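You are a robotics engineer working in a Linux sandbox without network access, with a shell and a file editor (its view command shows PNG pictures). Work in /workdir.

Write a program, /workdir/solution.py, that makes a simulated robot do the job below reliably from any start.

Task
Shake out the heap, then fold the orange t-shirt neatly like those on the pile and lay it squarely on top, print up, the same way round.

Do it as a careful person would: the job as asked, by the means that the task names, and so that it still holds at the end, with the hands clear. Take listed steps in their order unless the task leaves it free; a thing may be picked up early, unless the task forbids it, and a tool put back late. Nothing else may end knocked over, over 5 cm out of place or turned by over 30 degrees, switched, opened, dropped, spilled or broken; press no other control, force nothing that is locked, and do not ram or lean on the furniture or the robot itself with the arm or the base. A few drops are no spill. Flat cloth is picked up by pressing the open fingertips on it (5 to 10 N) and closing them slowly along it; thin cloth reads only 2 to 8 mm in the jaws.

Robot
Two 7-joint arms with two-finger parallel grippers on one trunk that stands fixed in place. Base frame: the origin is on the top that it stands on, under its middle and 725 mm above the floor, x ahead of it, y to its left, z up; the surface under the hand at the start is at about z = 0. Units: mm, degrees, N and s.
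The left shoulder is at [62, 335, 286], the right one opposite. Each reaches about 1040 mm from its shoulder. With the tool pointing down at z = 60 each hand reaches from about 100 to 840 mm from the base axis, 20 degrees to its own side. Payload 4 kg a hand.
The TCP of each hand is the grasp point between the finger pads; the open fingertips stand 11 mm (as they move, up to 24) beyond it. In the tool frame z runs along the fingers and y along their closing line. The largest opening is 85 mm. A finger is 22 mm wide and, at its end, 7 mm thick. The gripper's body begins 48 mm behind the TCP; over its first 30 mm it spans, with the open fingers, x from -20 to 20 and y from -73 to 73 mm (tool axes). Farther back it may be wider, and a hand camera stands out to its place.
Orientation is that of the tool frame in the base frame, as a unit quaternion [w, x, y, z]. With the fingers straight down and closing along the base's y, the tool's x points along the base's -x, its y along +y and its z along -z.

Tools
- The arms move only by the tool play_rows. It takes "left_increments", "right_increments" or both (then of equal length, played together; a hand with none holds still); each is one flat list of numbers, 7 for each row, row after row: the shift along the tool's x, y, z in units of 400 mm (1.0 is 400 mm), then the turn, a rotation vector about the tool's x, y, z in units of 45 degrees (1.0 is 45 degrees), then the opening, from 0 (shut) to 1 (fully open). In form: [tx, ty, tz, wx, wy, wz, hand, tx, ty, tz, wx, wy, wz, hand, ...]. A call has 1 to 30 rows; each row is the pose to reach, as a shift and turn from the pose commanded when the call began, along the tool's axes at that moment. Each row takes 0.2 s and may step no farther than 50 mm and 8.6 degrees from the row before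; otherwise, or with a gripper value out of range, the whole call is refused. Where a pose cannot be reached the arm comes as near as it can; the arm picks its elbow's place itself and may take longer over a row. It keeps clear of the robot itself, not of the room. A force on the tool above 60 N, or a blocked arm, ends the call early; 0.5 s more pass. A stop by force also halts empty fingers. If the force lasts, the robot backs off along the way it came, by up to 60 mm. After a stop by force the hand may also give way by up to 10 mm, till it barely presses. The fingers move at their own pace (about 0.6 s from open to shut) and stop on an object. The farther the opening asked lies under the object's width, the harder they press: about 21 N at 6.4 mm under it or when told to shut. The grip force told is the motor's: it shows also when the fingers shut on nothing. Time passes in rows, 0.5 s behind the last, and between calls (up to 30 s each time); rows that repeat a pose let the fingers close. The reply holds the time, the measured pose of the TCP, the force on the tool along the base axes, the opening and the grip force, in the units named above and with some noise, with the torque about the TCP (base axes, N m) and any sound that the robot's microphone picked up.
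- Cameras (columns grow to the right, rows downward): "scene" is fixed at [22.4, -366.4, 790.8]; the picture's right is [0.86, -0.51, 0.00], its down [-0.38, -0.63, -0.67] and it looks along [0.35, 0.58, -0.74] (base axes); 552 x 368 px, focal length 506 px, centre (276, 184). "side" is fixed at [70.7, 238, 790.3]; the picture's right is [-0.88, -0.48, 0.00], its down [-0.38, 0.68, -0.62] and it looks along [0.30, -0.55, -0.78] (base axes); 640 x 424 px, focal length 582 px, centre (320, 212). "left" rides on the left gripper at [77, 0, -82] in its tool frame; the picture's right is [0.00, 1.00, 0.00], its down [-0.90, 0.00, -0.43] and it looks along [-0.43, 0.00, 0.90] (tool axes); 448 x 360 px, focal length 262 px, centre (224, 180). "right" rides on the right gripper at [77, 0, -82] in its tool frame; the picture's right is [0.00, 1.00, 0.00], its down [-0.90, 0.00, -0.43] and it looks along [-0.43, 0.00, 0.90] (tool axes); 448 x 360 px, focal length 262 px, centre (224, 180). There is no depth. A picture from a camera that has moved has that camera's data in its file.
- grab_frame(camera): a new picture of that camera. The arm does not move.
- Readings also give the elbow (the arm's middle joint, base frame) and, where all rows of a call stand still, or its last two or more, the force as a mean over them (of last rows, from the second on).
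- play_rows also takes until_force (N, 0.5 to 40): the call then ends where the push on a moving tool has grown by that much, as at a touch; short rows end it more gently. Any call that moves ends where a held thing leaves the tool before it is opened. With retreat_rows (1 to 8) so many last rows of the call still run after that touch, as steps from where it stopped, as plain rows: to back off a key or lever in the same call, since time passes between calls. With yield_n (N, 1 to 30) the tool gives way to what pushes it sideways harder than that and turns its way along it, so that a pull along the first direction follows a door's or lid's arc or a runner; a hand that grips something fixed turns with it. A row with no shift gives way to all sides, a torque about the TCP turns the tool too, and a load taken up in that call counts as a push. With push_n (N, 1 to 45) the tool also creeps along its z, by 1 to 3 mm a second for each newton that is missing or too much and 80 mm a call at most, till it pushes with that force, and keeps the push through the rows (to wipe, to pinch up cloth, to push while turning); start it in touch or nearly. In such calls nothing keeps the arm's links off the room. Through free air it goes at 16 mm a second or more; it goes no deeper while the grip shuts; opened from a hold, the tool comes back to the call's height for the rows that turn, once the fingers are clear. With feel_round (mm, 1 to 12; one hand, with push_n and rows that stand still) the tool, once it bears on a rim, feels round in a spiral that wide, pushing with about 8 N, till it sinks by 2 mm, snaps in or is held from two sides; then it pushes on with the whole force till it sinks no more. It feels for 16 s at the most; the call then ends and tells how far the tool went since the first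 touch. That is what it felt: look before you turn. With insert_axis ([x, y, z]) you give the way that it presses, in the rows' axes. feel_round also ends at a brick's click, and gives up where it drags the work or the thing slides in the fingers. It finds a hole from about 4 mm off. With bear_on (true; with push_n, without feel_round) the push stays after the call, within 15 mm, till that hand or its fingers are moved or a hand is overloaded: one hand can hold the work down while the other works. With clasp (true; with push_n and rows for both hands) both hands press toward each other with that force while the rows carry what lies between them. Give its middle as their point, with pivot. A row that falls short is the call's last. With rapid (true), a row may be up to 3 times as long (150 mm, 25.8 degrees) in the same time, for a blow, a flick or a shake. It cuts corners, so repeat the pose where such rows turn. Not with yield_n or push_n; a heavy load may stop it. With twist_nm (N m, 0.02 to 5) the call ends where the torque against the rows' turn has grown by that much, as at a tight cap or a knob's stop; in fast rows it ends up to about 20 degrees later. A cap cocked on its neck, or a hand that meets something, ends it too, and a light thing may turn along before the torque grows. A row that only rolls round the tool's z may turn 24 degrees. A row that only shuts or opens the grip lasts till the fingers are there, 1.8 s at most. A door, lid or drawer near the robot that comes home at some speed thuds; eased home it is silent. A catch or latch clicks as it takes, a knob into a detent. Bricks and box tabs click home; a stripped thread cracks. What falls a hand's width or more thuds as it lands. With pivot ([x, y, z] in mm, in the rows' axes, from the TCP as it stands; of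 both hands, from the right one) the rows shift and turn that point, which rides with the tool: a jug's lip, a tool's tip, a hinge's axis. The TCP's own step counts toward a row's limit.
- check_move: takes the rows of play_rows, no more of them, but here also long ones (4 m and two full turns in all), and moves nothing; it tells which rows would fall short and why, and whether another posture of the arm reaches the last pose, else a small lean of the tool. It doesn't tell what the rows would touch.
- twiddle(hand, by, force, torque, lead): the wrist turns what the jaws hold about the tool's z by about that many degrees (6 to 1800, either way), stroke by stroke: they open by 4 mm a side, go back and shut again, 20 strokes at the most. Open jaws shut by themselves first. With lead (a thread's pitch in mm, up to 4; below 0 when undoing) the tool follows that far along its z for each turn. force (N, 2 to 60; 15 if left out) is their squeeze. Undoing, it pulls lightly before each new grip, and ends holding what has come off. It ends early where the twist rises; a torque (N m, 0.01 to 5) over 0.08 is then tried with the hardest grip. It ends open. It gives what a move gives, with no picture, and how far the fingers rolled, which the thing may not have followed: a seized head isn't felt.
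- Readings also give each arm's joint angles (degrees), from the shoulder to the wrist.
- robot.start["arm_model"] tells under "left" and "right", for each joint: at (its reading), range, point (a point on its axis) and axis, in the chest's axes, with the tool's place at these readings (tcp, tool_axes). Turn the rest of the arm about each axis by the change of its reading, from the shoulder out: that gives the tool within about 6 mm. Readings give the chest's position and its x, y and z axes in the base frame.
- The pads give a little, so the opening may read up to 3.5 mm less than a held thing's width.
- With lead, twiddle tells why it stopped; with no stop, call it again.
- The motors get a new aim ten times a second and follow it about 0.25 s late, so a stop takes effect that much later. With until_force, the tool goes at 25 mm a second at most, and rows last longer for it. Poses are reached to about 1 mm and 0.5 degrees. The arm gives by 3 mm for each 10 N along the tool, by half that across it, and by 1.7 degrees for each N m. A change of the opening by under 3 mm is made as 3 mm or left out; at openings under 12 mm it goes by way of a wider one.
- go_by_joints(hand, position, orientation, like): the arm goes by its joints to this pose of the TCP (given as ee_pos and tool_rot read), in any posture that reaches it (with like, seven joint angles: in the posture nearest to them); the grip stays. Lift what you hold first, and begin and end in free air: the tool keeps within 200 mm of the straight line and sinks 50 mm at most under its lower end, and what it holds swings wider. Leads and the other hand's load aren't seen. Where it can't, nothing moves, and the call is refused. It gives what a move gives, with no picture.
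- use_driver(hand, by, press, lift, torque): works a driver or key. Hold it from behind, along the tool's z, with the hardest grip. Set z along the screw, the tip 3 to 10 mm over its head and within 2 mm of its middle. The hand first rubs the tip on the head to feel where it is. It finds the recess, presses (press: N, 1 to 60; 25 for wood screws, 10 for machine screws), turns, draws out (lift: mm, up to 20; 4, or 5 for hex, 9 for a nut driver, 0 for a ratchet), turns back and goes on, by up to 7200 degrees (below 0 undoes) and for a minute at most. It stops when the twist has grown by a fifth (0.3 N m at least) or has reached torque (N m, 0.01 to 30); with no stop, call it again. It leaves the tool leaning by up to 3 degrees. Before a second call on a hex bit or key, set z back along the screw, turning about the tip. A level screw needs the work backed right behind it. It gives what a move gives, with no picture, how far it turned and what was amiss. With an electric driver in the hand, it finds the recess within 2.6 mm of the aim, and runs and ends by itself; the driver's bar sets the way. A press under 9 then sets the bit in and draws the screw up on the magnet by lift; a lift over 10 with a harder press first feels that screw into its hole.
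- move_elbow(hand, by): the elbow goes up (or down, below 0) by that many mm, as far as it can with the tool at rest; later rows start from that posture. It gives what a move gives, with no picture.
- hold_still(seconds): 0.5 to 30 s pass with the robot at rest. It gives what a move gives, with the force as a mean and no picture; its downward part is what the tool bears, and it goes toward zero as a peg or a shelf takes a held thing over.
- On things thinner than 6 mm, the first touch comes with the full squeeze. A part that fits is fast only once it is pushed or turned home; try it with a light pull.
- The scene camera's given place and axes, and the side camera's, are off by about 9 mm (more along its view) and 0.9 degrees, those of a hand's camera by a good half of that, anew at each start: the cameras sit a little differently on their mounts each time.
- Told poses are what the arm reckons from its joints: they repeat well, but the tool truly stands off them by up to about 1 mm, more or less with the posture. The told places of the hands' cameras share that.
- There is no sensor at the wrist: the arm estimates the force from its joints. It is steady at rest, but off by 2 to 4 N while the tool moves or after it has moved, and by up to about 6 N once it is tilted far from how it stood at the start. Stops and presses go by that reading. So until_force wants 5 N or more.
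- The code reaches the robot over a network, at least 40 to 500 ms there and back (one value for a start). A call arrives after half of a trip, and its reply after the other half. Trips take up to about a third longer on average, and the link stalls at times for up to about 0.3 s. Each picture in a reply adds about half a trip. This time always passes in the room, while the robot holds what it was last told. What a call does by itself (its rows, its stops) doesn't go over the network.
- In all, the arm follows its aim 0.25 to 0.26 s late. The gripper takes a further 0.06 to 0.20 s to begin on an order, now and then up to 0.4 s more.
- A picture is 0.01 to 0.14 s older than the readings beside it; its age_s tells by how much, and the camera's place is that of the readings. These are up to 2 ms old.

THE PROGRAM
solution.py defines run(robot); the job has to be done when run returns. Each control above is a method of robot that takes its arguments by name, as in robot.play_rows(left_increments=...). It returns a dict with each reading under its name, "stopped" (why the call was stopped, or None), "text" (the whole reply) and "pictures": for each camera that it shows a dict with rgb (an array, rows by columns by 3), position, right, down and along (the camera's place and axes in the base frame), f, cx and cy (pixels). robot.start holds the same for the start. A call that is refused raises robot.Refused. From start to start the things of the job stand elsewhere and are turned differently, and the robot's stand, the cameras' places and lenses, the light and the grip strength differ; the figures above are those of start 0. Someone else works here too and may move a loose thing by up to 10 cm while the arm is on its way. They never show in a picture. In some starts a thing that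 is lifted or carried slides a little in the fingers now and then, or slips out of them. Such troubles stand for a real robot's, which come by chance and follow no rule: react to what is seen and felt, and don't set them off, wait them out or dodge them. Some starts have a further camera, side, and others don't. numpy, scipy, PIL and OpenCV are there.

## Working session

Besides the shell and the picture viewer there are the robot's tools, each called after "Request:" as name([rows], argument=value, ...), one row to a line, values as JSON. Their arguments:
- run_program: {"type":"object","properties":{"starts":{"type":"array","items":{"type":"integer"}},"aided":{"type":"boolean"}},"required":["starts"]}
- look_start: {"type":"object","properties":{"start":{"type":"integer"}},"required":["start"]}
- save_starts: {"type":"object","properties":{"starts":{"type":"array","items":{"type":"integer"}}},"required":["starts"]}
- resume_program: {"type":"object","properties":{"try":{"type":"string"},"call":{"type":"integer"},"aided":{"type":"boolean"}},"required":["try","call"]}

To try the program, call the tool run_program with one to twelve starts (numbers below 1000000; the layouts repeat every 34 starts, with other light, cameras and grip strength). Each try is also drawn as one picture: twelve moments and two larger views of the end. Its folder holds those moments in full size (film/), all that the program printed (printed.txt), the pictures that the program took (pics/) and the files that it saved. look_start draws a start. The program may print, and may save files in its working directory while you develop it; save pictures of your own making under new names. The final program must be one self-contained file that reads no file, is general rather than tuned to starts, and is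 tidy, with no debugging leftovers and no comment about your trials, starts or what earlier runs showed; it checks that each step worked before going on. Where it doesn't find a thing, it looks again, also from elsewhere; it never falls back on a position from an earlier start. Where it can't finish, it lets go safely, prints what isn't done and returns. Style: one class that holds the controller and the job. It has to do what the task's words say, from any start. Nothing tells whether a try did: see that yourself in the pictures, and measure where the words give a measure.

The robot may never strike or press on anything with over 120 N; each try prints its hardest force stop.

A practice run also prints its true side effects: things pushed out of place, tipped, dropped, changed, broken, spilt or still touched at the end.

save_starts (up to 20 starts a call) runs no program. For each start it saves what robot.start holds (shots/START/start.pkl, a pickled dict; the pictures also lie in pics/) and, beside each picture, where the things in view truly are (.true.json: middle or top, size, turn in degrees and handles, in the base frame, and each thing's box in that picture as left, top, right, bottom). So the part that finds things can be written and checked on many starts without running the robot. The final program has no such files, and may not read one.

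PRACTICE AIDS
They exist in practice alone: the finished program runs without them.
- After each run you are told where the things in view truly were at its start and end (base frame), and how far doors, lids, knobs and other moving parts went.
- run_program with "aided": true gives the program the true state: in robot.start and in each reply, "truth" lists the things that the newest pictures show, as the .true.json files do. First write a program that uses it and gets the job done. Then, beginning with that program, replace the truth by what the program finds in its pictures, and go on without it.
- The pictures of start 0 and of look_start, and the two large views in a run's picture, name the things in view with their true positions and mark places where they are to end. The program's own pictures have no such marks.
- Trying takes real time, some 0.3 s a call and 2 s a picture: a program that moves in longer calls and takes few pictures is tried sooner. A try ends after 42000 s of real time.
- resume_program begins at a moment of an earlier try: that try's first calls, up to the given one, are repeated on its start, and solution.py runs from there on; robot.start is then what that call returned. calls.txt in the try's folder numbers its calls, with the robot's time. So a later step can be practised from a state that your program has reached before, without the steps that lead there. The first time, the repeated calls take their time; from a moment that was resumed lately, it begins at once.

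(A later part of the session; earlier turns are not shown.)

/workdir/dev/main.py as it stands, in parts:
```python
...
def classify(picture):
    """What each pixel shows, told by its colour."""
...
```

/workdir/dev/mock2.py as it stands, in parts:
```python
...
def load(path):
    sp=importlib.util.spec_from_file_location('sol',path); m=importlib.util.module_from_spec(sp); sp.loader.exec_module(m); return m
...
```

```bash
cd /workdir; sed -n 730,1006p dev/main.py
```

```text
    def carry_path(self, bundle, length, depth):
        """The folded shirt is lifted by its fold and laid on the pile the other side up, its collar first."""
        hang, end = length - depth, depth - length / 2
        pick = self.laid_out(bundle, [(0, depth / 2 - 12, 12, 0, 0, depth + 18), (0, depth + 0.35 * hang, 0.75 * hang, 0, 0.5, 0),
                                      (0, depth + 0.6 * hang, hang + 85, 0, 1, 0)])
        lay = self.laid_out(self.pile, [
            (0, end + hang + CARRY_DRAG, hang + 45, 180, 1, 0), (0, end + hang + CARRY_DRAG, hang - 5, 180, 1, 0),
            (0, end + 0.5 * hang, 0.62 * hang, 180, 1.5, 0), (0, end + 0.15 * hang, 0.27 * hang, 180, 1.9, 0), (0, end, 16, 180, 2, 0)])
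        lay[:, 2] += self.pile_top
        path = self.joined(pick, lay)
        shoulder = self.shoulder[self.carrier(self.pile[0])][:2]
        via = path[2:4].mean(0)
        via[:2] = shoulder + unit(bearing(via[:2] - shoulder)) * max(norm(via[:2] - shoulder), 250)
        return np.insert(path, 3, via, 0)

    # ---- where to fold

    def pattern(self):
        """Points round the flat shirt, in its own frame."""
        half = np.concatenate([np.linspace(a, b, 8, endpoint=False) for a, b in zip(PATTERN, PATTERN[1:])]) * self.pile_size
        return np.r_[half, half * [-1, 1]]

    def side_line(self, frame, side):
        return world(frame, (side * self.pile_size[0] / 2, 0)), frame[1] + 90 * side

    def cross_line(self, frame, length):
        return world(frame, (0, length - self.pile_size[1] - BULGE)), frame[1]

    def folding_costs(self, frame):
        """Step by step, what it costs the arms to fold a shirt that lies on this frame and to stack it."""
        (hem, _), (sleeve, level), (_, length) = PATTERN[[1, 4, -1]] * self.pile_size
        half, cross = self.pile_size[0] / 2, self.cross_line(frame, length)
        folds = [(self.side_line(frame, side), [(side * 25, half - hem), (side * level, half - sleeve)]) for side in (-1, 1)]
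        folds.append((cross, [(x, local(cross, frame[0])[1]) for x in (-HALF_GRIP, HALF_GRIP)]))
        for line, edges in folds:
            yield dear(self.share([self.fold_path(line, edge, INSET, 15, 2) for edge in edges], FOLDING, True)[1])
        path = self.carry_path(cross, self.pile_size[1], CARRY_DEPTH)
        yield dear(self.fit({self.carrier(self.pile[0]): path}, CARRYING, 4, 2)[1])

    def choose_place(self, headings, outline, costs):
        """The frame on which this outline has room and the arms' costs (a generator for a frame) are least."""
        middle = outline.mean(0)

        def crowding(centres, heading):
            points = centres[:, None] + world((0, heading), outline - middle)
            room = np.minimum(lookup(self.space, points).min(1), -local(self.wall, points)[..., 1].max(1) - 20)
            return dear(over(8 - room) * 0.7) + 0.08 * over(45 - room) + 0.01 * norm(centres - [400, -40])

        def frame_at(centre, heading):
            return centre - world((0, heading), middle), heading

        def attempt(centre, heading):
            limit = tried[min(3, len(tried) - 1)][0] if len(tried) > 3 else np.inf
            total = crowding(centre[None], heading)[0]
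            steps = costs(frame_at(centre, heading))
            while total < limit:
                cost = next(steps, None)
                if cost is None:
                    tried.append((total, centre, heading))
                    tried.sort(key=lambda item: item[0])
                    return
                total += cost

        centres = np.array(list(product(range(160, 660, 15), range(-450, 400, 15))), float)
        seeds, tried = [], []
        for heading in headings:
            prior = crowding(centres, heading)
            for _ in range(3):
                k = prior.argmin()
                seeds.append((prior[k], centres[k], heading))
                prior[norm(centres - centres[k]) < 70] = np.inf
        seeds.sort(key=lambda seed: seed[0])
        for k in range(len(seeds) + 160):
            if k < len(seeds):
                attempt(*seeds[k][1:])
            else:
                _, centre, heading = tried[self.random.integers(4) if k % 2 else 0]
                attempt(centre + self.random.normal(0, 16, 2), heading + self.random.normal(0, 7))
            if tried[0][0] < 3 + 0.06 * k:
                break
        return frame_at(*tried[0][1:])

    # ---- handling the cloth

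    def edge_is_there(self, hand, edge, inward):
        chart = flatten(self.picture(hand), 6)
        inner, outer = (lookup(chart, edge + inward * depth + np.array(list(product((-3, 0, 3), repeat=2)))) for depth in (18, -28))
        return np.isin(inner, (MAT, WOOD)).mean() < 0.5 and (outer == CLOTH).mean() < 0.5

    def pinch(self, plan, want, edges, slide=True, check=True):
        """Pinches the cloth at these edges (hand -> point, way in); tells whether all hands hold it, else they let go."""
        if want > CLEARANCE + 5:
            raise RuntimeError("the cloth lies out of the arms' reach")
        self.travel(plan)
        arrived = self.move({hand: plan[hand][1:2] for hand in edges})
        if arrived and (not check or all(self.edge_is_there(hand, *edges[hand]) for hand in edges)):
            if self.move({hand: [drawn_back(plan[hand][2], by) for by in (22, 8, 0)] for hand in edges}):
                rows = {}
                for hand, (_, inward) in edges.items():
                    shut = np.array([0, 0, 0, 0.2, 0.4, 0.6, 0.8, 1, 1, 1])
                    rows[hand] = np.tile(self.pose(hand), (len(shut), 1))
                    rows[hand][:, :2] += shut[:, None] * inward * (self.opening[hand] / 2 if slide else 4)
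                    rows[hand][:, 6] *= (1 - shut) * (self.opening[hand] * (1 - shut) > 12)
                if self.play(rows, push_n=7) and self.holds(edges):
                    return True
        self.let_go(edges)
        return False

    def let_go(self, hands):
        """Opens the fingers and draws the hands back and up."""
        ways = {}
        for hand in hands:
            here = np.r_[self.pose(hand)[:6], max(self.opening[hand], AJAR)]
            ways[hand] = [here, drawn_back(here, 40), drawn_back(here, 40) + RAISED]
        self.move(ways)

    def lay(self, ways, step=34):
        """Carries the cloth along these ways and lets it go; tells whether it stayed in the fingers."""
        for _ in range(3):
            if self.move(ways, step):
                break
            left = min(norm(way[:, :3] - self.pose(hand)[:3]).argmin() for hand, way in ways.items())
            ways = {hand: way[min(left + 1, len(way) - 1):] for hand, way in ways.items()}
        held = self.holds(ways)
        self.let_go(ways)
        return held

    def shake(self, heading):
        swing = np.r_[45 * unit(heading), 20, 0, 0, 0, 0]
        beats = np.array([0, 1, 1, -1, -1, 1, 1, -1, -1, 0])[:, None]
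        self.play({hand: self.pose(hand) + beats * swing for hand in HANDS}, rapid=True)

    # ---- the job

    def shake_out(self, attempt):
        """Lifts the cloth by its two farthest tips, shakes it and lays it out; tells whether it was shaken."""
        rim = cv2.convexHull(self.cloth.astype(np.float32))[:, 0].astype(float)
        ends = rim[list(np.unravel_index(norm(rim[:, None] - rim).argmax(), (len(rim),) * 2))]
        ends = ends[np.argsort(-ends[:, 1])]
        line = unit(bearing(ends[0] - ends[1]))
        tips = []
        for end, outward in zip(ends, (line, -line)):
            tip = self.cloth[((self.cloth - end) @ outward > -30) & (norm(self.cloth - end) < 55)].mean(0)
            tips.append(tip + outward * ((end - tip) @ outward))
        tips, inset = np.array(tips), CUFF_INSET + 5 * (attempt % 3)

        def costs(frame):
            yield dear(self.share(self.shake_paths(tips, inset, frame), HANGING, True)[1])
            edges = np.array([(-0.74, 0), (0.74, 0)]) * self.pile_size
            yield dear(self.share([path[:2] for path in self.relay_paths(frame, edges, INSET, frame, False)], HANGING, True)[1])

        outline = self.pattern()[self.pattern()[:, 1] < 1.3 * self.pile_size[1]]
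        frame = self.choose_place(range(105, 256, 15), outline, costs)
        _, want, plan, hands = self.share(self.shake_paths(tips, inset, frame), HANGING)
        if not self.pinch(plan, want, dict(zip(hands, zip(tips, (-line, line)))), slide=False, check=attempt < 3):
            self.see_shirt(self.cloth, 10)
            return False
        self.move({hand: way[3:5] for hand, way in plan.items()})
        self.move({hand: way[5:6] for hand, way in plan.items()}, step=12, until_force=7)
        held = self.holds(HANDS)
        for hand, way in plan.items():
            way[6:, :2] += self.pose(hand)[:2] - way[5, :2]
        self.shake(frame[1])
        self.lay({hand: way[6:-2] for hand, way in plan.items()})
        self.see_shirt(world(frame, outline))
        return held

    def relay(self, hem, half, flip, attempt):
        """Lifts the shirt by the corners of its hem and lays it flat, turned over if asked."""
        x, y = local(hem, self.cloth).T
        edges = np.array([(at, y[np.abs(x - at) < 11].min()) for at in (22 - half, half - 22)])
        inset = 26 + 4 * (attempt % 3)

        def costs(frame):
            yield dear(self.share(self.relay_paths(hem, edges, inset, frame, flip), HANGING, True)[1])
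            yield from self.folding_costs(frame)

        frame = self.choose_place(hem[1] + 180 * flip + np.arange(-120, 121, 15), self.pattern(), costs)
        _, want, plan, hands = self.share(self.relay_paths(hem, edges, inset, frame, flip), HANGING)
        if not self.pinch(plan, want, {hand: (world(hem, edge), unit(hem[1])) for hand, edge in zip(hands, edges)}, check=attempt < 5):
            self.see_shirt(self.cloth)
            return False
        self.move({hand: way[3:5] for hand, way in plan.items()})
        if HEM_SHAKE:
            self.shake(frame[1])
        self.lay({hand: way[5:-2] for hand, way in plan.items()})
        self.see_shirt(world(frame, self.pattern()))
        return True

    def spread(self):
        """Shakes the shirt out and lays it flat on its front; gives its frame and length."""
        self.see_shirt(self.cloth, 10)
        shaken = laid = False
        for attempt in range(7):
            hem = self.find_hem() if shaken else None
            if hem is None:
                shaken, laid = self.shake_out(attempt) or shaken, False
                continue
            frame, length = self.align(hem[0])
            flat = laid and self.lies_flat(frame, length)
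            if flat and not self.print_up:
                return frame, length
            laid = self.relay(*hem, flat, attempt) or laid
        raise RuntimeError("the shirt doesn't come to lie flat")

    def overhang(self, line, bands):
        """In each band along a fold line, the farthest edge (x, y) of the cloth that is still behind it."""
        x, y = local(line, self.cloth).T
        edges = {}
        for k, (low, high) in enumerate(np.sort(bands)):
            band = (x > low) & (x < high)
            if band.any() and y[band].min() < -30:
                edges[k] = (x[band & (y < y[band].min() + 8)].mean(), y[band].min())
        return edges

    def fold(self, line, bands, insets, landing):
        """Folds the cloth over a line, holding it in these bands, till nothing is left behind the line."""
        for attempt in range(4):
            edges = self.overhang(line, bands)
            if not edges:
                return
            paths = [self.fold_path(line, edge, insets[k] + 4 * attempt, landing, 6) for k, edge in edges.items()]
            _, want, plan, hands = self.share(paths, FOLDING)
            spots = {hand: (world(line, edge), unit(line[1])) for hand, edge in zip(hands, edges.values())}
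            if self.pinch(plan, want, spots, check=attempt < 2):
                self.lay({hand: plan[hand][3:-2] for hand in hands})
            self.see_shirt(self.cloth, landing)
        if self.overhang(line, bands):
            raise RuntimeError("a fold doesn't stay")

    def stack(self, frame):
        """Lays the folded shirt on the pile."""
        for attempt in range(3):
            self.study_pile(self.pile[0])
            x, y = local(frame, self.cloth).T
            middle = np.percentile(x, (3, 97)).mean()
            low, high = y[np.abs(x - middle) < 20].min(), y.max()
            bundle = (world(frame, (middle, low)), frame[1])
            _, want, plan, (hand,) = self.share([self.carry_path(bundle, high - low, CARRY_DEPTH + 4 * attempt)], CARRYING)
            if self.pinch(plan, want, {hand: (bundle[0], unit(frame[1]))}, check=attempt < 2):
                if not self.lay({hand: plan[hand][3:-2]}):
                    raise RuntimeError("the folded shirt slipped out of the fingers")
                return
            self.see_shirt(self.cloth, 18)
        raise RuntimeError("the folded shirt can't be picked up")

    def inspect(self):
        """Checks that the shirt lies print up within the pile's edges."""
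        picture, = self.look_at({self.carrier(self.pile[0]): np.r_[self.pile[0], self.pile_top]}, 380)
        seen = self.printed_patch(picture, self.pile_top + 20, self.pile[0])
        if seen is None or np.percentile(self.off_pile(seen[0]), 99.8) > 25:
            raise RuntimeError("the shirt doesn't lie squarely on the pile")

    def work(self):
        self.survey()
        frame, length = self.spread()
        for side in (-1, 1):
            bands = side * np.array([(14, 36), (0.55 * length, 0.9 * length)])
            self.fold(self.side_line(frame, side), bands, (INSET, SLEEVE_INSET), 10)
        frame, length = self.align(frame)
        bands = np.array([(-HALF_GRIP - 10, -HALF_GRIP + 10), (HALF_GRIP - 10, HALF_GRIP + 10)])
        self.fold(self.cross_line(frame, length), bands, (INSET + 4, INSET + 4), 22)
        self.stack(frame)
        self.inspect()

    def run(self):
        try:
            self.work()
        except (RuntimeError, self.robot.Refused) as trouble:
            print("Not done: the shirt isn't neatly on the pile, because", trouble)
            shut = [hand for hand in HANDS if self.opening[hand] < AJAR]
            if shut:
                self.let_go(shut)


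def run(robot):
    ShirtFolder(robot).run()
```

```bash
cd /workdir; for d in runs/008_*; do echo "== $d"; cut -c1-260 $d/log.txt | grep -v '^\[.*\] swing' ; cat $d/printed.txt; done
```

```text
== runs/008_start0
[   0   0.0] 0 None
[  39  12.3] study_pile ([[343, -412], 63], [180, 217], 43, 'T', ([345.0, -415.0, 37.0], 61.0))
[  39  12.3] survey ('wall', 495, 46)
[  71  22.6] see_shirt #8 area 29 print False T own[[269, -52], [306, 12], [421, -4], [218, 16]] neck[380, 69, 5] open0.21 top111.0
[  72  22.6] choose_place ([310, 15], 135, 'room', 51, [0, 0], 'n', 0)
[ 113  35.2] pre 0 {'right': [433, 25], 'left': [191, -3]} [np.True_, np.True_] T own[[269, -52], [306, 12], [421, -4], [218, 16]] neck[380, 69, 5] open0.21 top111.0
[ 113  35.2] end T own[[269, -52], [306, 12], [421, -4], [218, 16]] neck[380, 69, 5] open0.21 top111.0 [[212.0, -36.0, 4.0], [436.0, -16.0, 8.0], [407.0, 69.0, 2.0], [190.0, 17.0, 3.0]]
Not done: the shirt isn't neatly on the pile, because stop
== runs/008_start10
[   0   0.0] 10 None
[  55  18.0] study_pile ([[389, -366], 48], [180, 215], 45, 'T', ([397.0, -362.0, 37.0], 48.0))
[  56  18.0] survey ('wall', 548, 45)
[  76  24.7] see_shirt #6 area 33 print False T own[[351, 5], [389, 67], [504, 49], [302, 74]] neck[466, 122, 5] open0.2 top111.0
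[  77  24.7] choose_place ([355, 30], 240, 'room', 44, [0, 0], 'n', 0)
[ 116  36.9] pre 0 {'left': [269, 87], 'right': [518, 53]} [np.True_, np.True_] T own[[351, 5], [389, 67], [504, 49], [302, 74]] neck[466, 122, 5] open0.2 top111.0
[ 116  36.9] end T own[[351, 5], [389, 67], [504, 49], [302, 74]] neck[466, 122, 5] open0.2 top111.0 [[294.0, 22.0, 4.0], [518.0, 35.0, 8.0], [492.0, 121.0, 2.0], [274.0, 75.0, 3.0]]
Not done: the shirt isn't neatly on the pile, because stop
== runs/008_start14
[   0   0.0] 14 None
[  66  22.2] study_pile ([[311, -441], 54], [180, 220], 50, 'T', ([312.0, -442.0, 37.0], 53.0))
[  67  22.2] survey ('wall', 495, 45)
[  79  25.8] see_shirt #6 area 29 print False T own[[329, -65], [373, -7], [486, -36], [286, 8]] neck[454, 41, 5] open0.21 top111.0
[  79  25.8] choose_place ([370, -15], 225, 'room', 49, [0, 0], 'n', 0)
[ 108  35.1] pre 0 {'left': [254, 4], 'right': [503, -27]} [np.True_, np.True_] T own[[329, -65], [373, -7], [486, -36], [286, 8]] neck[454, 41, 5] open0.21 top111.0
[ 108  35.1] end T own[[329, -65], [373, -7], [486, -36], [286, 8]] neck[454, 41, 5] open0.21 top111.0 [[274.0, -43.0, 4.0], [499.0, -50.0, 8.0], [480.0, 38.0, 2.0], [259.0, 12.0, 4.0]]
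Not done: the shirt isn't neatly on the pile, because stop
== runs/008_start19
[   0   0.0] 19 None
[  76  24.8] study_pile ([[295, -410], 41], [181, 217], 41, 'T', ([301.0, -414.0, 37.0], 40.0))
[  76  24.8] survey ('wall', 498, 45)
[  94  30.4] see_shirt #6 area 30 print False T own[[297, -97], [333, -34], [449, -50], [246, -29]] neck[408, 23, 5] open0.21 top111.0
[  97  30.4] choose_place ([340, -45], 165, 'room', 47, [1, 0], 'n', 0)
[ 152  48.1] pre 0 {'left': [463, -26], 'right': [211, -46]} [np.True_, np.True_] T own[[297, -97], [333, -34], [449, -50], [246, -29]] neck[408, 23, 5] open0.21 top111.0
[ 152  48.1] end T own[[297, -97], [333, -34], [449, -50], [246, -29]] neck[408, 23, 5] open0.21 top111.0 [[239.0, -82.0, 4.0], [463.0, -63.0, 8.0], [435.0, 22.0, 2.0], [218.0, -29.0, 3.0]]
Not done: the shirt isn't neatly on the pile, because stop
== runs/008_start21
[   0   0.0] 21 None
[  55  17.0] study_pile ([[-73, -644], 17], [180, 218], 48, 'T', ([-87.0, -649.0, 37.0], 16.0))
[  55  17.0] survey ('wall', 488, 1)
[  89  28.0] see_shirt #8 area 27 print False T own[[205, -392], [274, -368], [351, -456], [211, -307]] neck[368, -374, 5] open0.21 top111.0
[ 106  28.0] choose_place ([160, -270], 240, 'room', 51, [1, 0], 'n', 0)
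[ 187  56.1] pre 0 {'left': [187, -290], 'right': [355, -447]} [np.True_, np.True_] T own[[205, -392], [274, -368], [351, -456], [211, -307]] neck[368, -374, 5] open0.21 top111.0
[ 187  56.1] end T own[[205, -392], [274, -368], [351, -456], [211, -307]] neck[368, -374, 5] open0.21 top111.0 [[171.0, -343.0, 4.0], [353.0, -475.0, 8.0], [387.0, -391.0, 2.0], [190.0, -289.0, 4.0]]
Not done: the shirt isn't neatly on the pile, because stop
== runs/008_start23
[   0   0.0] 23 None
[  66  20.2] study_pile ([[-72, -535], 0], [185, 220], 43, 'T', ([-75.0, -529.0, 37.0], 1.0))
[  66  20.2] survey ('wall', 448, 1)
[  88  26.9] see_shirt #8 area 34 print False T own[[106, -241], [174, -214], [255, -299], [109, -156]] neck[268, -217, 5] open0.2 top111.0
[ 109  26.9] choose_place ([182, -7], 196, 'room', 47, [1, 0], 'n', 0)
[ 192  54.8] pre 0 {'left': [84, -144], 'right': [283, -303]} [np.True_, np.True_] T own[[106, -241], [174, -214], [255, -299], [109, -156]] neck[268, -217, 5] open0.2 top111.0
[ 192  54.8] end T own[[106, -241], [174, -214], [255, -299], [109, -156]] neck[268, -217, 5] open0.2 top111.0 [[71.0, -193.0, 4.0], [258.0, -318.0, 8.0], [289.0, -233.0, 2.0], [88.0, -138.0, 4.0]]
Not done: the shirt isn't neatly on the pile, because stop
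== runs/008_start3
[   0   0.0] 3 None
[  47  15.2] study_pile ([[111, -511], 358], [178, 216], 42, 'T', ([109.0, -512.0, 37.0], -2.0))
[  47  15.2] survey ('wall', 693, 0)
[  72  23.6] see_shirt #6 area 30 print False T own[[333, -293], [406, -296], [447, -405], [369, -216]] neck[492, -335, 5] open0.2 top111.0
[  73  23.6] choose_place ([400, -45], 105, 'room', 112, [1, 0], 'n', 0)
[ 112  37.1] pre 0 {'left': [361, -189], 'right': [459, -416]} [np.True_, np.True_] T own[[333, -293], [406, -296], [447, -405], [369, -216]] neck[492, -335, 5] open0.2 top111.0
[ 112  37.1] end T own[[333, -293], [406, -296], [447, -405], [369, -216]] neck[492, -335, 5] open0.2 top111.0 [[320.0, -235.0, 4.0], [442.0, -424.0, 8.0], [504.0, -358.0, 2.0], [357.0, -192.0, 3.0]]
Not done: the shirt isn't neatly on the pile, because stop
== runs/008_start32
[   0   0.0] 32 None
[  51  16.0] study_pile ([[348, -386], 50], [180, 218], 40, 'T', ([349.0, -381.0, 37.0], 49.0))
[  51  16.0] survey ('wall', 494, 45)
[  75  23.6] see_shirt #6 area 32 print False T own[[229, -40], [257, 27], [374, 27], [170, 20]] neck[324, 94, 5] open0.21 top111.0
[  77  23.6] choose_place ([235, 0], 150, 'room', 48, [2, 0], 'n', 0)
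[ 118  38.0] edge_is_there left NO
[ 120  38.0] pre 0 {'left': [407, 28], 'right': [145, 11]} [np.False_, np.True_] T own[[229, -40], [257, 27], [374, 27], [170, 20]] neck[324, 94, 5] open0.21 top111.0
[ 120  38.0] end T own[[229, -40], [257, 27], [374, 27], [170, 20]] neck[324, 94, 5] open0.21 top111.0 [[170.0, -32.0, 4.0], [390.0, 16.0, 8.0], [350.0, 97.0, 2.0], [142.0, 17.0, 3.0]]
Not done: the shirt isn't neatly on the pile, because stop
== runs/008_start5
[   0   0.0] 5 None
[  69  23.2] study_pile ([[216, -159], 358], [178, 216], 39, 'T', ([222.0, -163.0, 37.0], -2.0))
[  69  23.2] survey ('wall', 746, 0)
[  92  30.4] see_shirt #6 area 30 print False T own[[388, 71], [458, 52], [472, -64], [441, 138]] neck[533, -6, 5] open0.2 top111.0
[  92  30.4] choose_place ([475, 30], 240, 'room', 45, [2, 0], 'n', 0)
[ 129  41.9] pre 0 {'left': [430, 165], 'right': [482, -75]} [np.True_, np.True_] T own[[388, 71], [458, 52], [472, -64], [441, 138]] neck[533, -6, 5] open0.2 top111.0
[ 129  41.9] end T own[[388, 71], [458, 52], [472, -64], [441, 138]] neck[533, -6, 5] open0.2 top111.0 [[389.0, 130.0, 4.0], [464.0, -81.0, 8.0], [539.0, -32.0, 2.0], [434.0, 164.0, 3.0]]
Not done: the shirt isn't neatly on the pile, because stop
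== runs/008_start7
[   0   0.0] 7 None
[  66  22.2] study_pile ([[216, -162], 2], [180, 217], 48, 'T', ([219.0, -165.0, 37.0], 3.0))
[  66  22.2] survey ('wall', 761, 0)
[  82  26.4] see_shirt #6 area 31 print False T own[[419, 24], [482, 60], [575, -11], [409, 108]] neck[576, 73, 5] open0.2 top111.0
[  82  26.4] choose_place ([400, 60], 255, 'room', 45, [0, 0], 'n', 0)
[ 117  37.1] pre 0 {'left': [378, 125], 'right': [595, -4]} [np.True_, np.True_] T own[[419, 24], [482, 60], [575, -11], [409, 108]] neck[576, 73, 5] open0.2 top111.0
[ 117  37.1] end T own[[419, 24], [482, 60], [575, -11], [409, 108]] neck[576, 73, 5] open0.2 top111.0 [[377.0, 65.0, 4.0], [581.0, -29.0, 8.0], [598.0, 60.0, 2.0], [385.0, 122.0, 4.0]]
Not done: the shirt isn't neatly on the pile, because stop
== runs/008_start8
[   0   0.0] 8 None
[  39  11.9] study_pile ([[375, -509], 57], [179, 214], 52, 'T', ([381.0, -508.0, 37.0], 57.0))
[  39  11.9] survey ('wall', 442, 45)
[  56  17.3] see_shirt #6 area 29 print False T own[[304, -145], [359, -98], [463, -150], [277, -65]] neck[448, -68, 5] open0.21 top111.0
[  57  17.3] choose_place ([370, -60], 225, 'room', 72, [0, 1], 'n', 0)
[  95  28.8] pre 0 {'left': [251, -58], 'right': [479, -149]} [np.True_, np.True_] T own[[304, -145], [359, -98], [463, -150], [277, -65]] neck[448, -68, 5] open0.21 top111.0
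[  95  28.8] end T own[[304, -145], [359, -98], [463, -150], [277, -65]] neck[448, -68, 5] open0.21 top111.0 [[254.0, -112.0, 4.0], [473.0, -167.0, 8.0], [473.0, -77.0, 2.0], [251.0, -55.0, 4.0]]
Not done: the shirt isn't neatly on the pile, because stop
== runs/008_start9
[   0   0.0] 9 None
[  74  22.5] end T own[[355, -186], [376, -116], [492, -105], [290, -132]] neck[436, -44, 5] open0.2 top111.0 [[296.0, -184.0, 4.0], [509.0, -114.0, 8.0], [462.0, -38.0, 2.0], [263.0, -138.0, 3.0]]
Not done: the shirt isn't neatly on the pile, because the pile can't be made out
```

```bash
cd /workdir; ls runs/008_start9/pics | head -40; cat dev/tile.py; python3 dev/tile.py /tmp/t.jpg 4 400 runs/008_start9/pics/*.png; python3 dev/tile.py /tmp/s.jpg 4 400 runs/008_start*/space*.png; grep -h folded runs/008_start9/* 2>/dev/null | head -3
```

```text
000_left.json
000_left.png
000_right.json
000_right.png
000_scene.json
000_scene.png
000_side.json
000_side.png
004_left.json
004_left.png
005_right.json
005_right.png
009_right.json
009_right.png
011_right.json
011_right.png
013_right.json
013_right.png
015_right.json
015_right.png
018_right.json
018_right.png
020_right.json
020_right.png
022_right.json
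022_right.png
024_right.json
024_right.png
import sys,cv2,numpy as np,json,os
# tile.py out cols width files...
out,cols,w=sys.argv[1],int(sys.argv[2]),int(sys.argv[3]); ims=[]
h=None
for f in sys.argv[4:]:
    im=cv2.imread(f)
    if h is None: h=int(im.shape[0]*w/im.shape[1])
    s=min(w/im.shape[1],h/im.shape[0]); im=cv2.resize(im,None,fx=s,fy=s,interpolation=cv2.INTER_CUBIC if s>1 else cv2.INTER_AREA)[:h,:w]
    c=np.zeros((h,w,3),np.uint8); c[:im.shape[0],:im.shape[1]]=im
    cv2.putText(c,f.replace('runs/','').replace('pics/','').replace('.png','').replace('start','s'),(3,14),0,0.45,(0,255,255),1); ims.append(c)
while len(ims)%cols: ims.append(np.zeros_like(ims[0]))
cv2.imwrite(out,np.vstack([np.hstack(ims[i:i+cols]) for i in range(0,len(ims),cols)]),[cv2.IMWRITE_JPEG_QUALITY,88])
# The outline of half a t-shirt, in widths and lengths of the folded one.
        """The folded shirt is lifted by its fold and laid on the pile the other side up, its collar first."""
        """Lays the folded shirt on the pile."""
```

View /tmp/t.jpg

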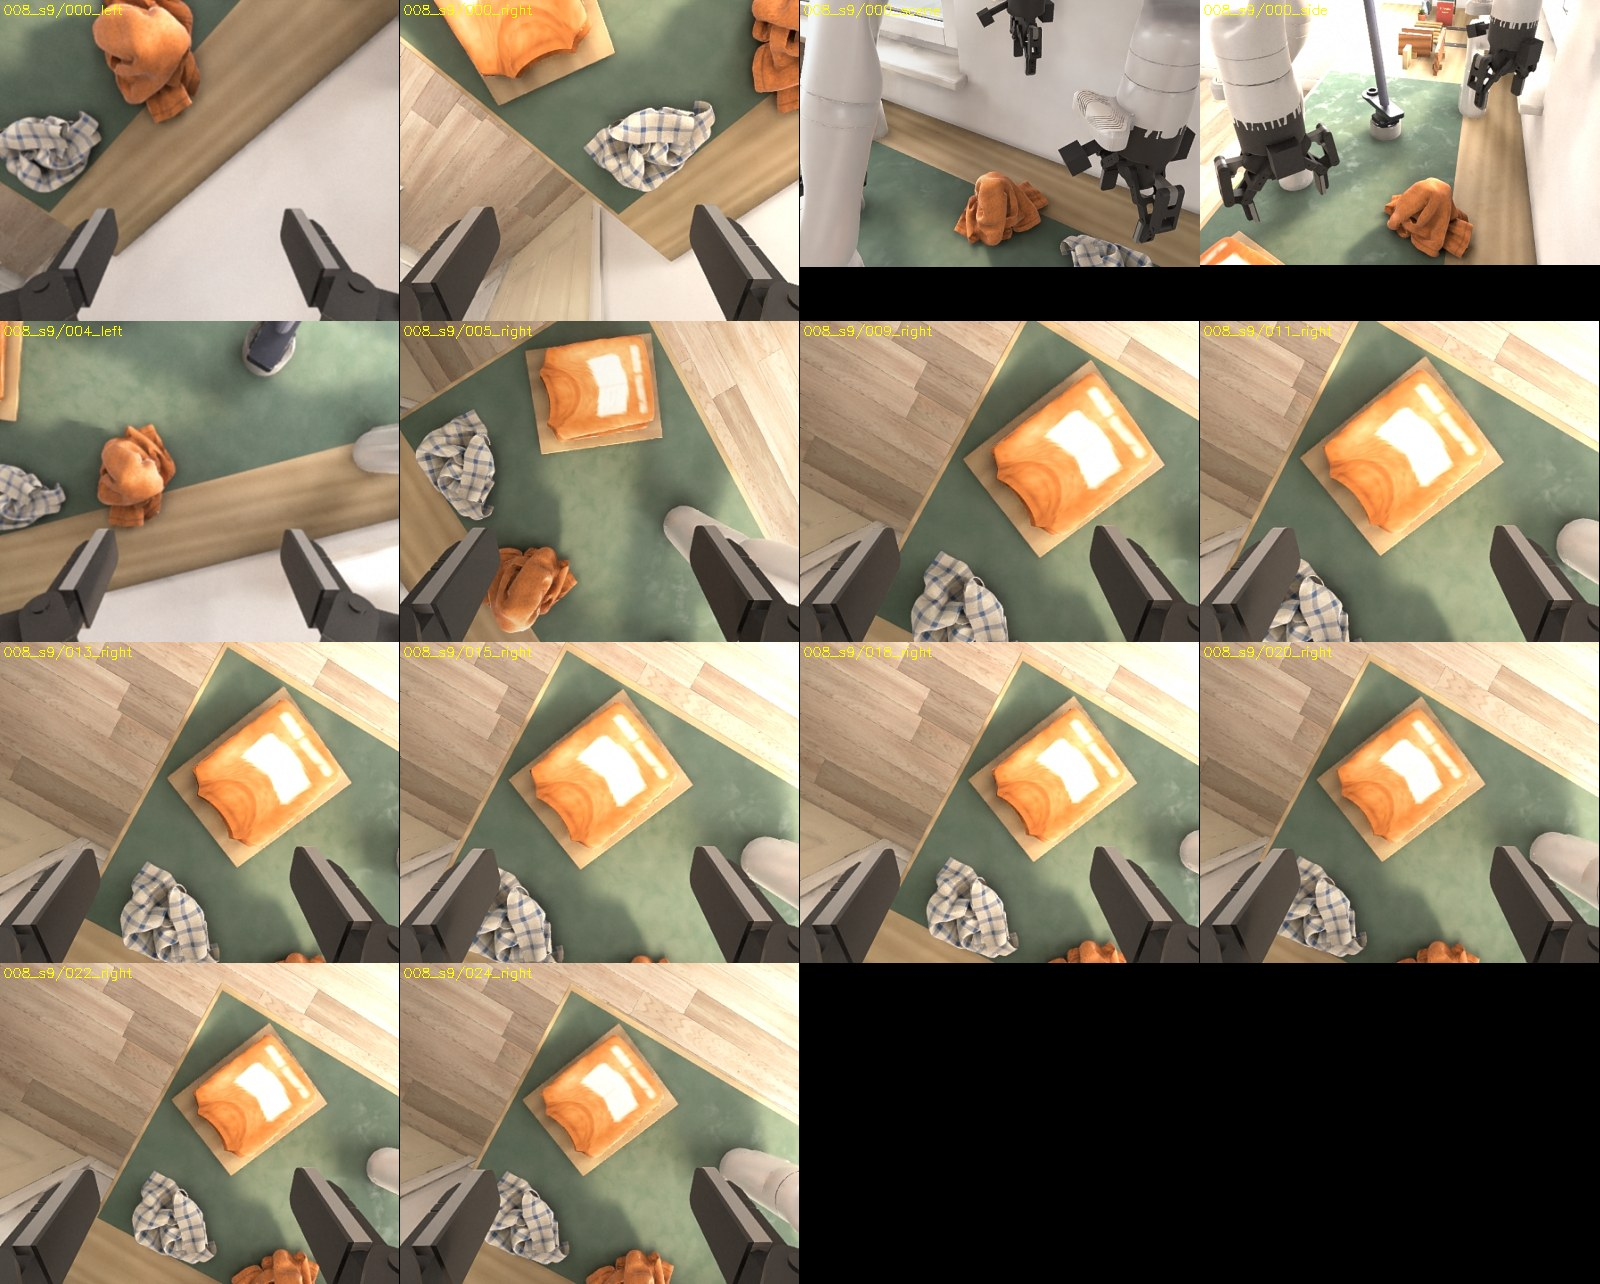

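View /tmp/s.jpg

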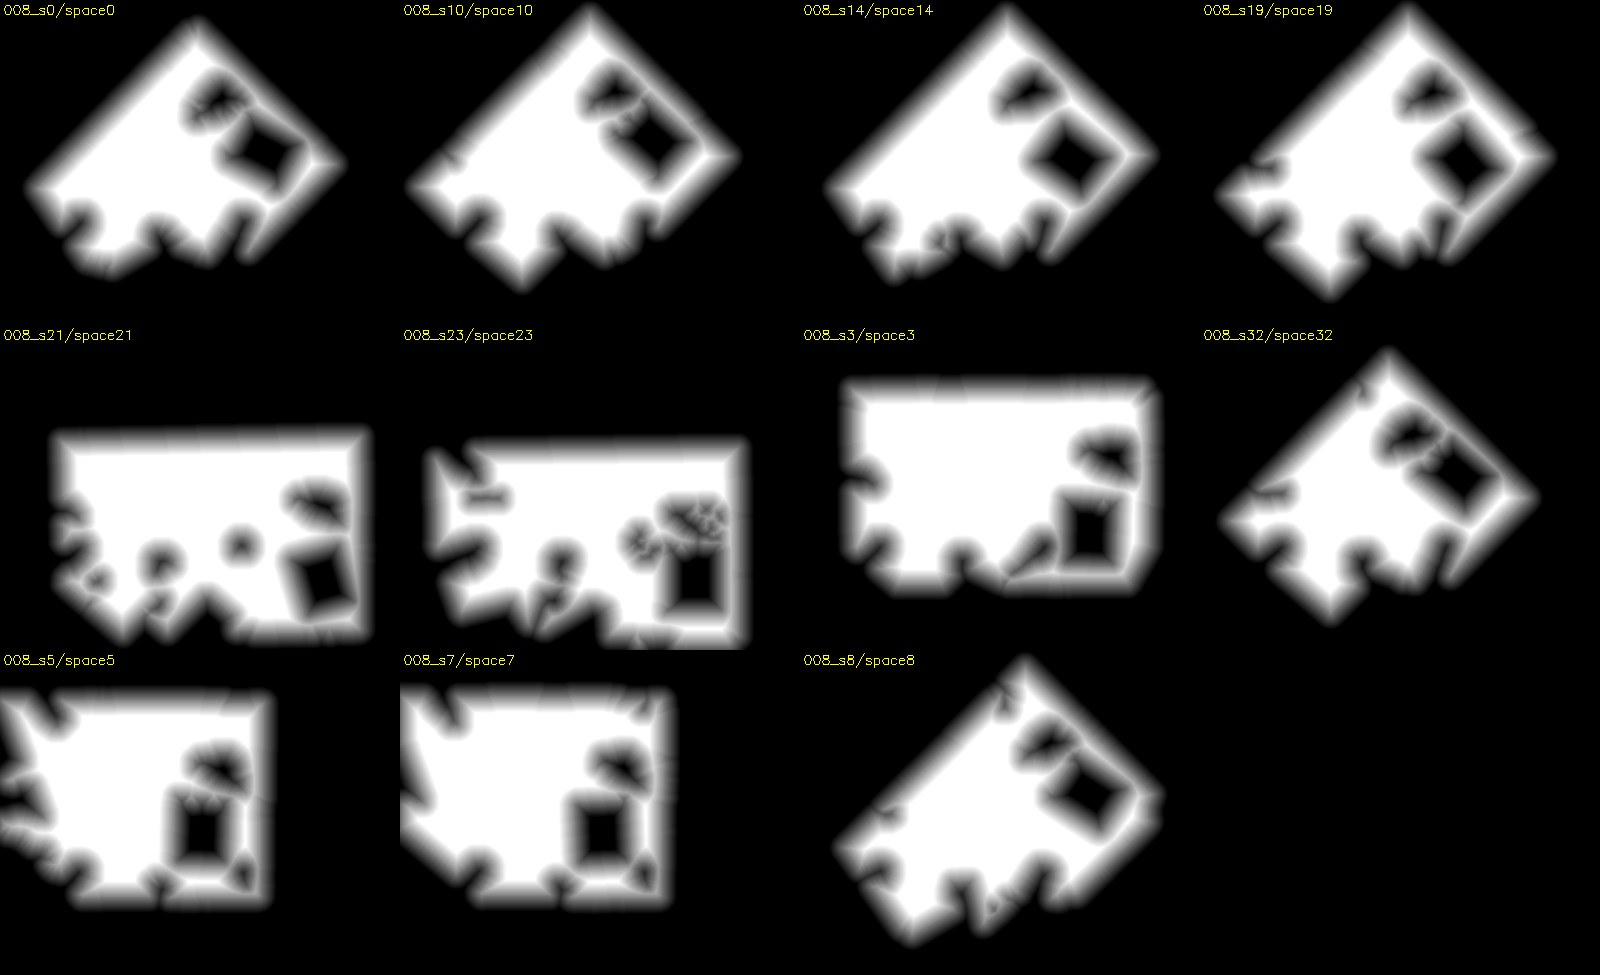

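```bash
cd /workdir; cat dev/mos.py | head -30; cat > dev/cv.py <<'EOF'
import sys; sys.path.insert(0,'/workdir/dev')
import numpy as np, cv2, main
from mos import load
PAL=np.array([(0,0,0),(200,200,200),(0,120,0),(90,160,200),(0,80,255)],'u1')
def show(files,out,cols=3):
    ims=[]
    for f in files:
        rgb=cv2.imread(f)[...,::-1].copy(); c=main.classify({'rgb':rgb})
        ims.append(np.hstack([rgb[...,::-1],PAL[c]]))
    while len(ims)%cols: ims.append(np.zeros_like(ims[0]))
    cv2.imwrite(out,np.vstack([np.hstack(ims[i:i+cols]) for i in range(0,len(ims),cols)]))
if __name__=='__main__': show(sys.argv[3:],sys.argv[1],int(sys.argv[2]))
EOF
python3 dev/cv.py /tmp/t.jpg 2 runs/008_start9/pics/011_right.png runs/008_start9/pics/024_right.png $(ls runs/008_start{8,19,3,21}/pics/01[0-3]_right.png | head -4)
python3 - <<'EOF'
import cv2,numpy as np
im=cv2.imread('/workdir/runs/008_start9/pics/011_right.png')[...,::-1]
lab=cv2.cvtColor(im.astype('f4')/255,cv2.COLOR_RGB2Lab)
for x in range(335,375,2): print(x,im[125,x],lab[125,x].round())
EOF
```

```text
# mos.py out cols cx cy heading W H res z  run:idx ...   (idx-th left/right pair of a run) ; up = heading
import sys,json,glob,cv2,numpy as np,os
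def load(f):
    p=json.load(open(f.replace('.png','.json'))); p['rgb']=cv2.imread(f)[...,::-1].copy(); return p
def ortho(ps,c,heading,W,H,res,z):
    e=np.array([np.cos(np.radians(heading)),np.sin(np.radians(heading))]); r=np.array([e[1],-e[0]])
    Y,X=np.meshgrid(np.arange(H/2,-H/2,-res),np.arange(-W/2,W/2,res),indexing='ij')
    Q=np.dstack([c[0]+X*r[0]+Y*e[0],c[1]+X*r[1]+Y*e[1],np.full(X.shape,z)]); out=np.zeros(X.shape+(3,),np.uint8); best=np.full(X.shape,-1e9)
    for p in ps:
        P=Q-p['position']; w=P@p['along']; u=P@p['right']/w*p['f']+p['cx']-.5; v=P@p['down']/w*p['f']+p['cy']-.5
        im=cv2.remap(p['rgb'],u.astype('f4'),v.astype('f4'),cv2.INTER_CUBIC); h,wd=p['rgb'].shape[:2]
        ok=(w>0)&(u>0)&(u<wd-1)&(v>0)&(v<h-1); sc=np.where(ok,-np.linalg.norm(P[...,:2],axis=-1)-1000*((v>205)&(wd<500)),-1e9)
        m=sc>best; out[m]=im[m]; best[m]=sc[m]
    for y in range(-int(H/2)//50*50,int(H/2)+1,50):
        for x in range(-int(W/2)//50*50,int(W/2)+1,50): cv2.circle(out,(int((x+W/2)/res),int((H/2-y)/res)),2 if x==0 and y==0 else 1,(0,0,255),-1)
    return out
def looks(run):
    fs=sorted(glob.glob(f'/workdir/runs/{run}/pics/*_left.png')+glob.glob(f'/workdir/runs/{run}/pics/*_right.png')); G=[]; last=-9
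    for f in fs:
        k=int(os.path.basename(f)[:3])
        if k==0: continue
        if k>last+1: G.append([])
        G[-1].append(f); last=k
    return G
if __name__=='__main__':
    out,cols=sys.argv[1],int(sys.argv[2]); cx,cy,hd,W,H,res,z=map(float,sys.argv[3:10]); ims=[]
    for a in sys.argv[10:]:
        run,ks=a.split(':'); run=run.replace('s','_start')
        for k in ks.split(','):
            G=looks(run); im=ortho([load(f) for f in G[int(k)]] if int(k)<len(G) else [],(cx,cy),hd,W,H,res,z); cv2.putText(im,f'{run[4:]}:{k}',(3,14),0,.45,(0,255,255),1); ims.append(im)
335 [140 152 124] [ 61. -10.  14.]
337 [139 150 124] [61. -9. 13.]
339 [140 151 124] [61. -9. 13.]
341 [140 153 126] [ 62. -10.  13.]
343 [138 151 125] [ 61. -10.  12.]
345 [140 151 126] [61. -9. 12.]
347 [141 155 129] [ 62. -10.  12.]
349 [136 150 124] [ 60. -10.  12.]
351 [138 153 127] [ 61. -10.  12.]
353 [142 155 128] [ 62. -10.  13.]
355 [142 156 128] [ 63. -10.  13.]
357 [141 154 127] [ 62. -10.  13.]
359 [138 151 124] [ 61. -10.  13.]
361 [138 151 124] [ 61. -10.  13.]
363 [139 152 126] [ 61. -10.  12.]
365 [141 155 128] [ 62. -10.  12.]
367 [142 155 127] [ 62. -10.  13.]
369 [143 153 129] [62. -8. 11.]
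371 [144 157 130] [ 63. -10.  13.]
373 [145 159 132] [ 64. -10.  12.]
```

View /tmp/t.jpg

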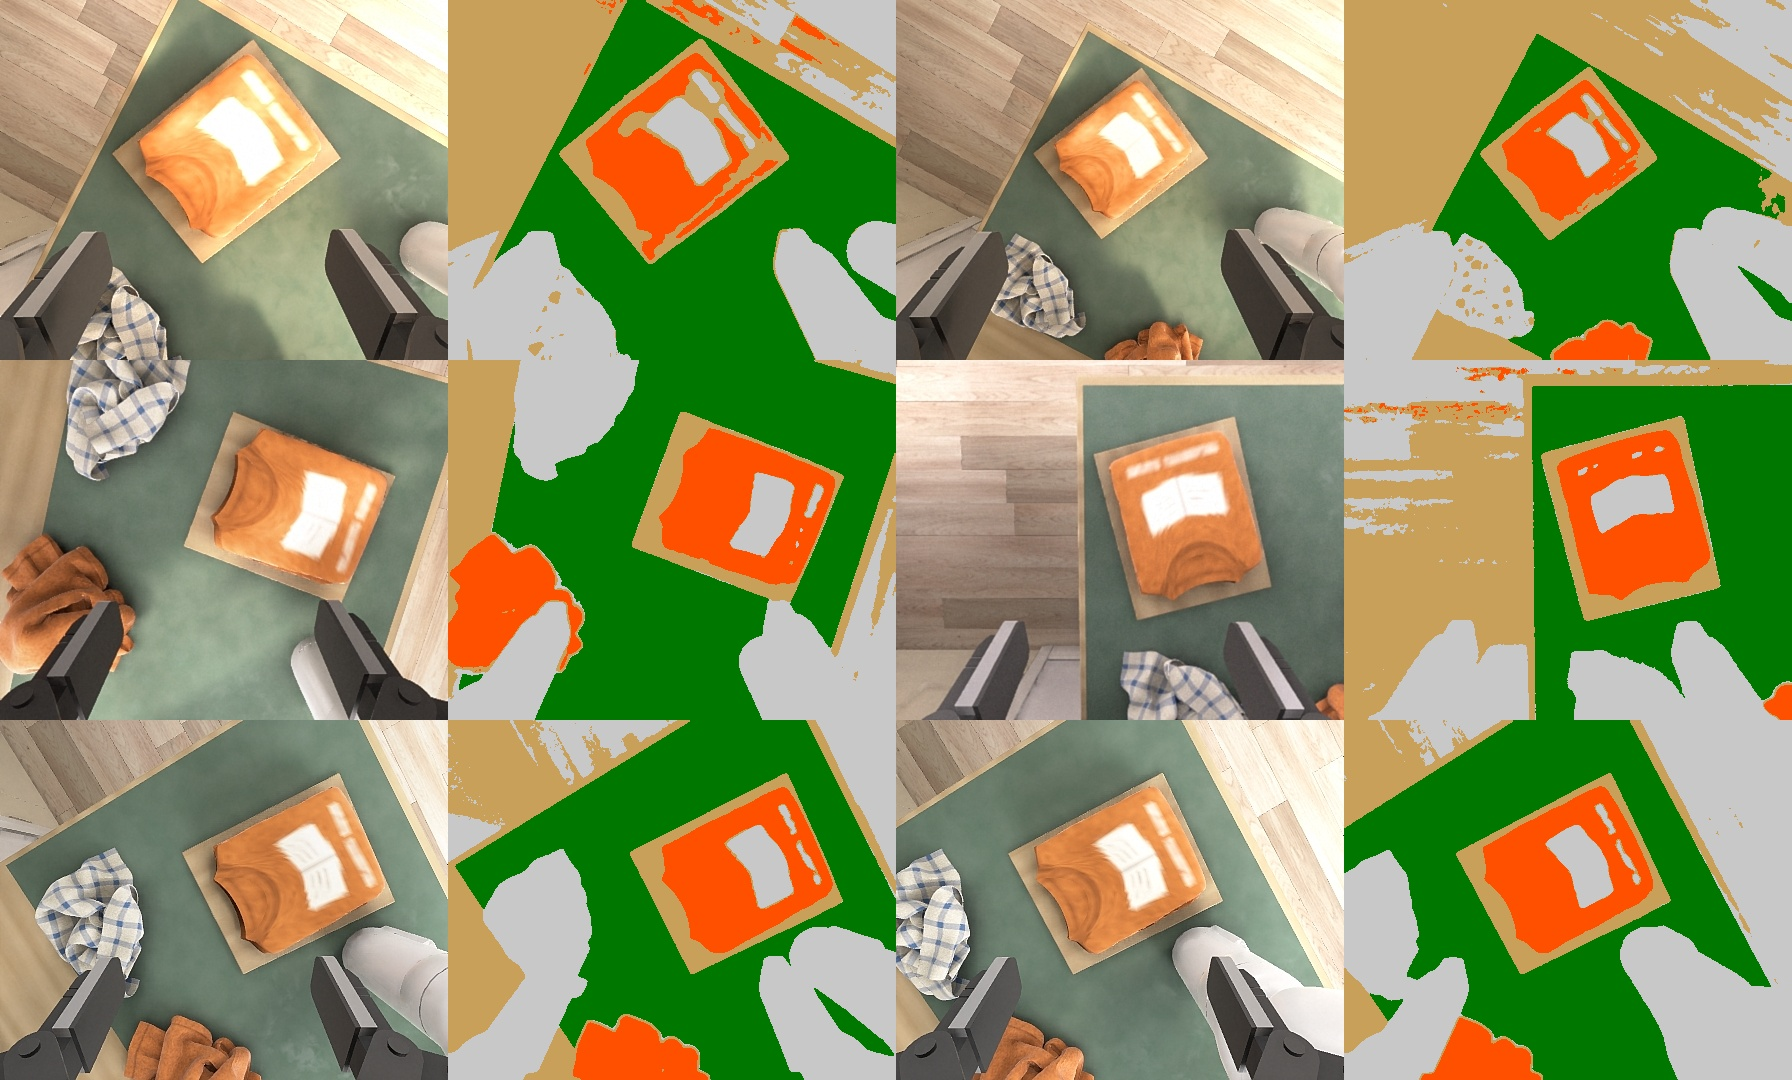

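```bash
cd /workdir; python3 - <<'EOF'
import cv2,numpy as np
im=cv2.imread('/workdir/runs/008_start9/pics/011_right.png')[...,::-1]
lab=cv2.cvtColor(cv2.GaussianBlur(im.astype('f4')/255,(0,0),0.9),cv2.COLOR_RGB2Lab)
for k in range(0,44,2): x,y=int(272+k*0.62),int(160+k*0.78); print(x,y,im[y,x],lab[y,x].round())
print()
for k in range(0,40,3): x,y=int(200-k*0.62),int(140-k*0.78); print(x,y,im[y,x],lab[y,x].round())
print()
for k in range(0,44,2): x,y=int(215+k*0.62),int(205+k*0.78); print(x,y,im[y,x],lab[y,x].round())
for x,y in [(345,20),(250,15),(360,30),(420,20),(300,20)]: print('floor',im[y,x],lab[y,x].round())
cv2.imwrite('/tmp/t.png',cv2.resize(im[20:280,90:360,::-1],None,fx=3,fy=3,interpolation=cv2.INTER_CUBIC))
EOF
python3 - <<'EOF'
import json,glob
for st in (0,3,9,14,19,32):
  seen=set()
  for f in glob.glob(f'/workdir/shots/{st}/pics/*.true.json'):
    d=json.load(open(f))
    for t in (d if isinstance(d,list) else d.get('things',d)):
        k=(t['name'],str(t.get('centre')))
        if k in seen or 'orange t-shirt'==t['name']: continue
        seen.add(k); print(st,t['name'],t.get('centre'),t.get('size'),t.get('yaw'))
EOF
```

```text
272 160 [254 254 255] [100.   0.   0.]
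273 161 [255 255 255] [100.   0.   0.]
274 163 [255 255 253] [100.  -1.   2.]
275 164 [255 255 245] [99. -2.  7.]
276 166 [255 248 198] [96. -4. 25.]
278 167 [248 200 121] [84.  7. 44.]
279 169 [253 187 102] [80. 14. 51.]
280 170 [255 192 108] [82. 13. 51.]
281 172 [255 203 120] [84.  9. 48.]
283 174 [255 214 130] [87.  5. 46.]
284 175 [255 220 138] [88.  3. 45.]
285 177 [254 219 138] [89.  2. 44.]
286 178 [255 224 145] [90.  0. 42.]
288 180 [255 255 200] [95. -5. 31.]
289 181 [245 211 146] [89.  2. 36.]
290 183 [255 217 150] [87.  7. 38.]
291 184 [254 208 142] [86.  8. 38.]
293 186 [255 205 141] [85.  9. 39.]
294 188 [255 210 143] [86.  8. 39.]
295 189 [252 210 142] [87.  5. 38.]
296 191 [249 226 169] [81. -1. 31.]
298 192 [154 156 117] [63. -7. 22.]

200 140 [255 187 104] [81. 16. 51.]
198 137 [255 185 103] [80. 16. 51.]
196 135 [255 193 112] [81. 14. 49.]
194 132 [253 191 110] [82. 13. 49.]
192 130 [255 206 126] [84.  9. 47.]
190 128 [255 207 128] [86.  7. 45.]
188 125 [255 223 146] [90.  1. 42.]
186 123 [254 230 155] [91. -2. 40.]
185 121 [255 236 165] [93. -4. 37.]
183 118 [255 224 147] [90.  0. 41.]
181 116 [255 213 134] [87.  5. 45.]
179 114 [255 202 121] [84. 10. 47.]
177 111 [255 170  90] [76. 24. 52.]
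175 109 [218 129  73] [64. 27. 43.]

215 205 [255 158  79] [73. 30. 55.]
216 206 [255 170  89] [75. 26. 54.]
217 208 [251 159  77] [74. 27. 55.]
218 209 [255 169  85] [75. 25. 55.]
219 211 [255 164  81] [75. 26. 55.]
221 212 [255 160  79] [74. 28. 56.]
222 214 [255 163  80] [75. 27. 56.]
223 215 [255 164  81] [75. 27. 56.]
224 217 [254 166  83] [75. 25. 55.]
226 219 [255 174  92] [77. 22. 53.]
227 220 [255 178  96] [79. 20. 52.]
228 222 [255 189 107] [81. 15. 50.]
229 223 [254 195 113] [83. 12. 49.]
231 225 [253 211 130] [87.  5. 45.]
232 226 [255 220 142] [89.  2. 43.]
233 228 [255 229 155] [90.  1. 40.]
234 229 [251 204 134] [86.  7. 40.]
236 231 [251 196 132] [83. 11. 39.]
237 233 [251 202 138] [85.  8. 38.]
238 234 [255 219 157] [85.  4. 34.]
239 236 [154 147 107] [67. -4. 24.]
241 237 [163 166 130] [66. -7. 19.]
floor [243 206 170] [84.  7. 23.]
floor [254 219 183] [89.  7. 22.]
floor [249 209 172] [86.  9. 24.]
floor [254 254 233] [99. -3. 10.]
floor [255 241 205] [95. -1. 19.]
0 folded orange t-shirt [345.0, -415.0, 37.0] [189.0, 229.0, 21.0] -29.0
0 checked duster [525.0, -221.0, 21.0] None None
0 folded orange t-shirt [342.0, -407.0, 16.0] [189.0, 229.0, 21.0] -31.0
0 shirt board [344.0, -408.0, 3.0] [220.0, 270.0, 6.0] -30.0
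3 checked duster [415.0, -577.0, 21.0] None None
3 folded orange t-shirt [109.0, -512.0, 37.0] [189.0, 229.0, 21.0] -92.0
3 folded orange t-shirt [115.0, -506.0, 16.0] [189.0, 229.0, 21.0] -95.0
9 checked duster [560.0, -327.0, 21.0] None None
9 folded orange t-shirt [325.0, -566.0, 37.0] [189.0, 229.0, 21.0] -66.0
9 folded orange t-shirt [328.0, -558.0, 16.0] [189.0, 229.0, 21.0] -69.0
9 shirt board [328.0, -560.0, 3.0] [220.0, 270.0, 6.0] -68.0
14 folded orange t-shirt [312.0, -442.0, 37.0] [189.0, 229.0, 21.0] -37.0
14 folded orange t-shirt [311.0, -434.0, 16.0] [189.0, 229.0, 21.0] -39.0
14 shirt board [312.0, -435.0, 3.0] [220.0, 270.0, 6.0] -38.0
14 checked duster [560.0, -256.0, 21.0] None None
19 folded orange t-shirt [301.0, -414.0, 37.0] [189.0, 229.0, 21.0] -50.0
19 checked duster [560.0, -256.0, 21.0] None None
19 folded orange t-shirt [301.0, -405.0, 16.0] [189.0, 229.0, 21.0] -53.0
19 shirt board [302.0, -407.0, 3.0] [220.0, 270.0, 6.0] -51.0
32 checked duster [489.0, -186.0, 21.0] None None
32 folded orange t-shirt [349.0, -381.0, 37.0] [189.0, 229.0, 21.0] -41.0
32 folded orange t-shirt [348.0, -373.0, 16.0] [189.0, 229.0, 21.0] -43.0
32 shirt board [349.0, -374.0, 3.0] [220.0, 270.0, 6.0] -42.0
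```

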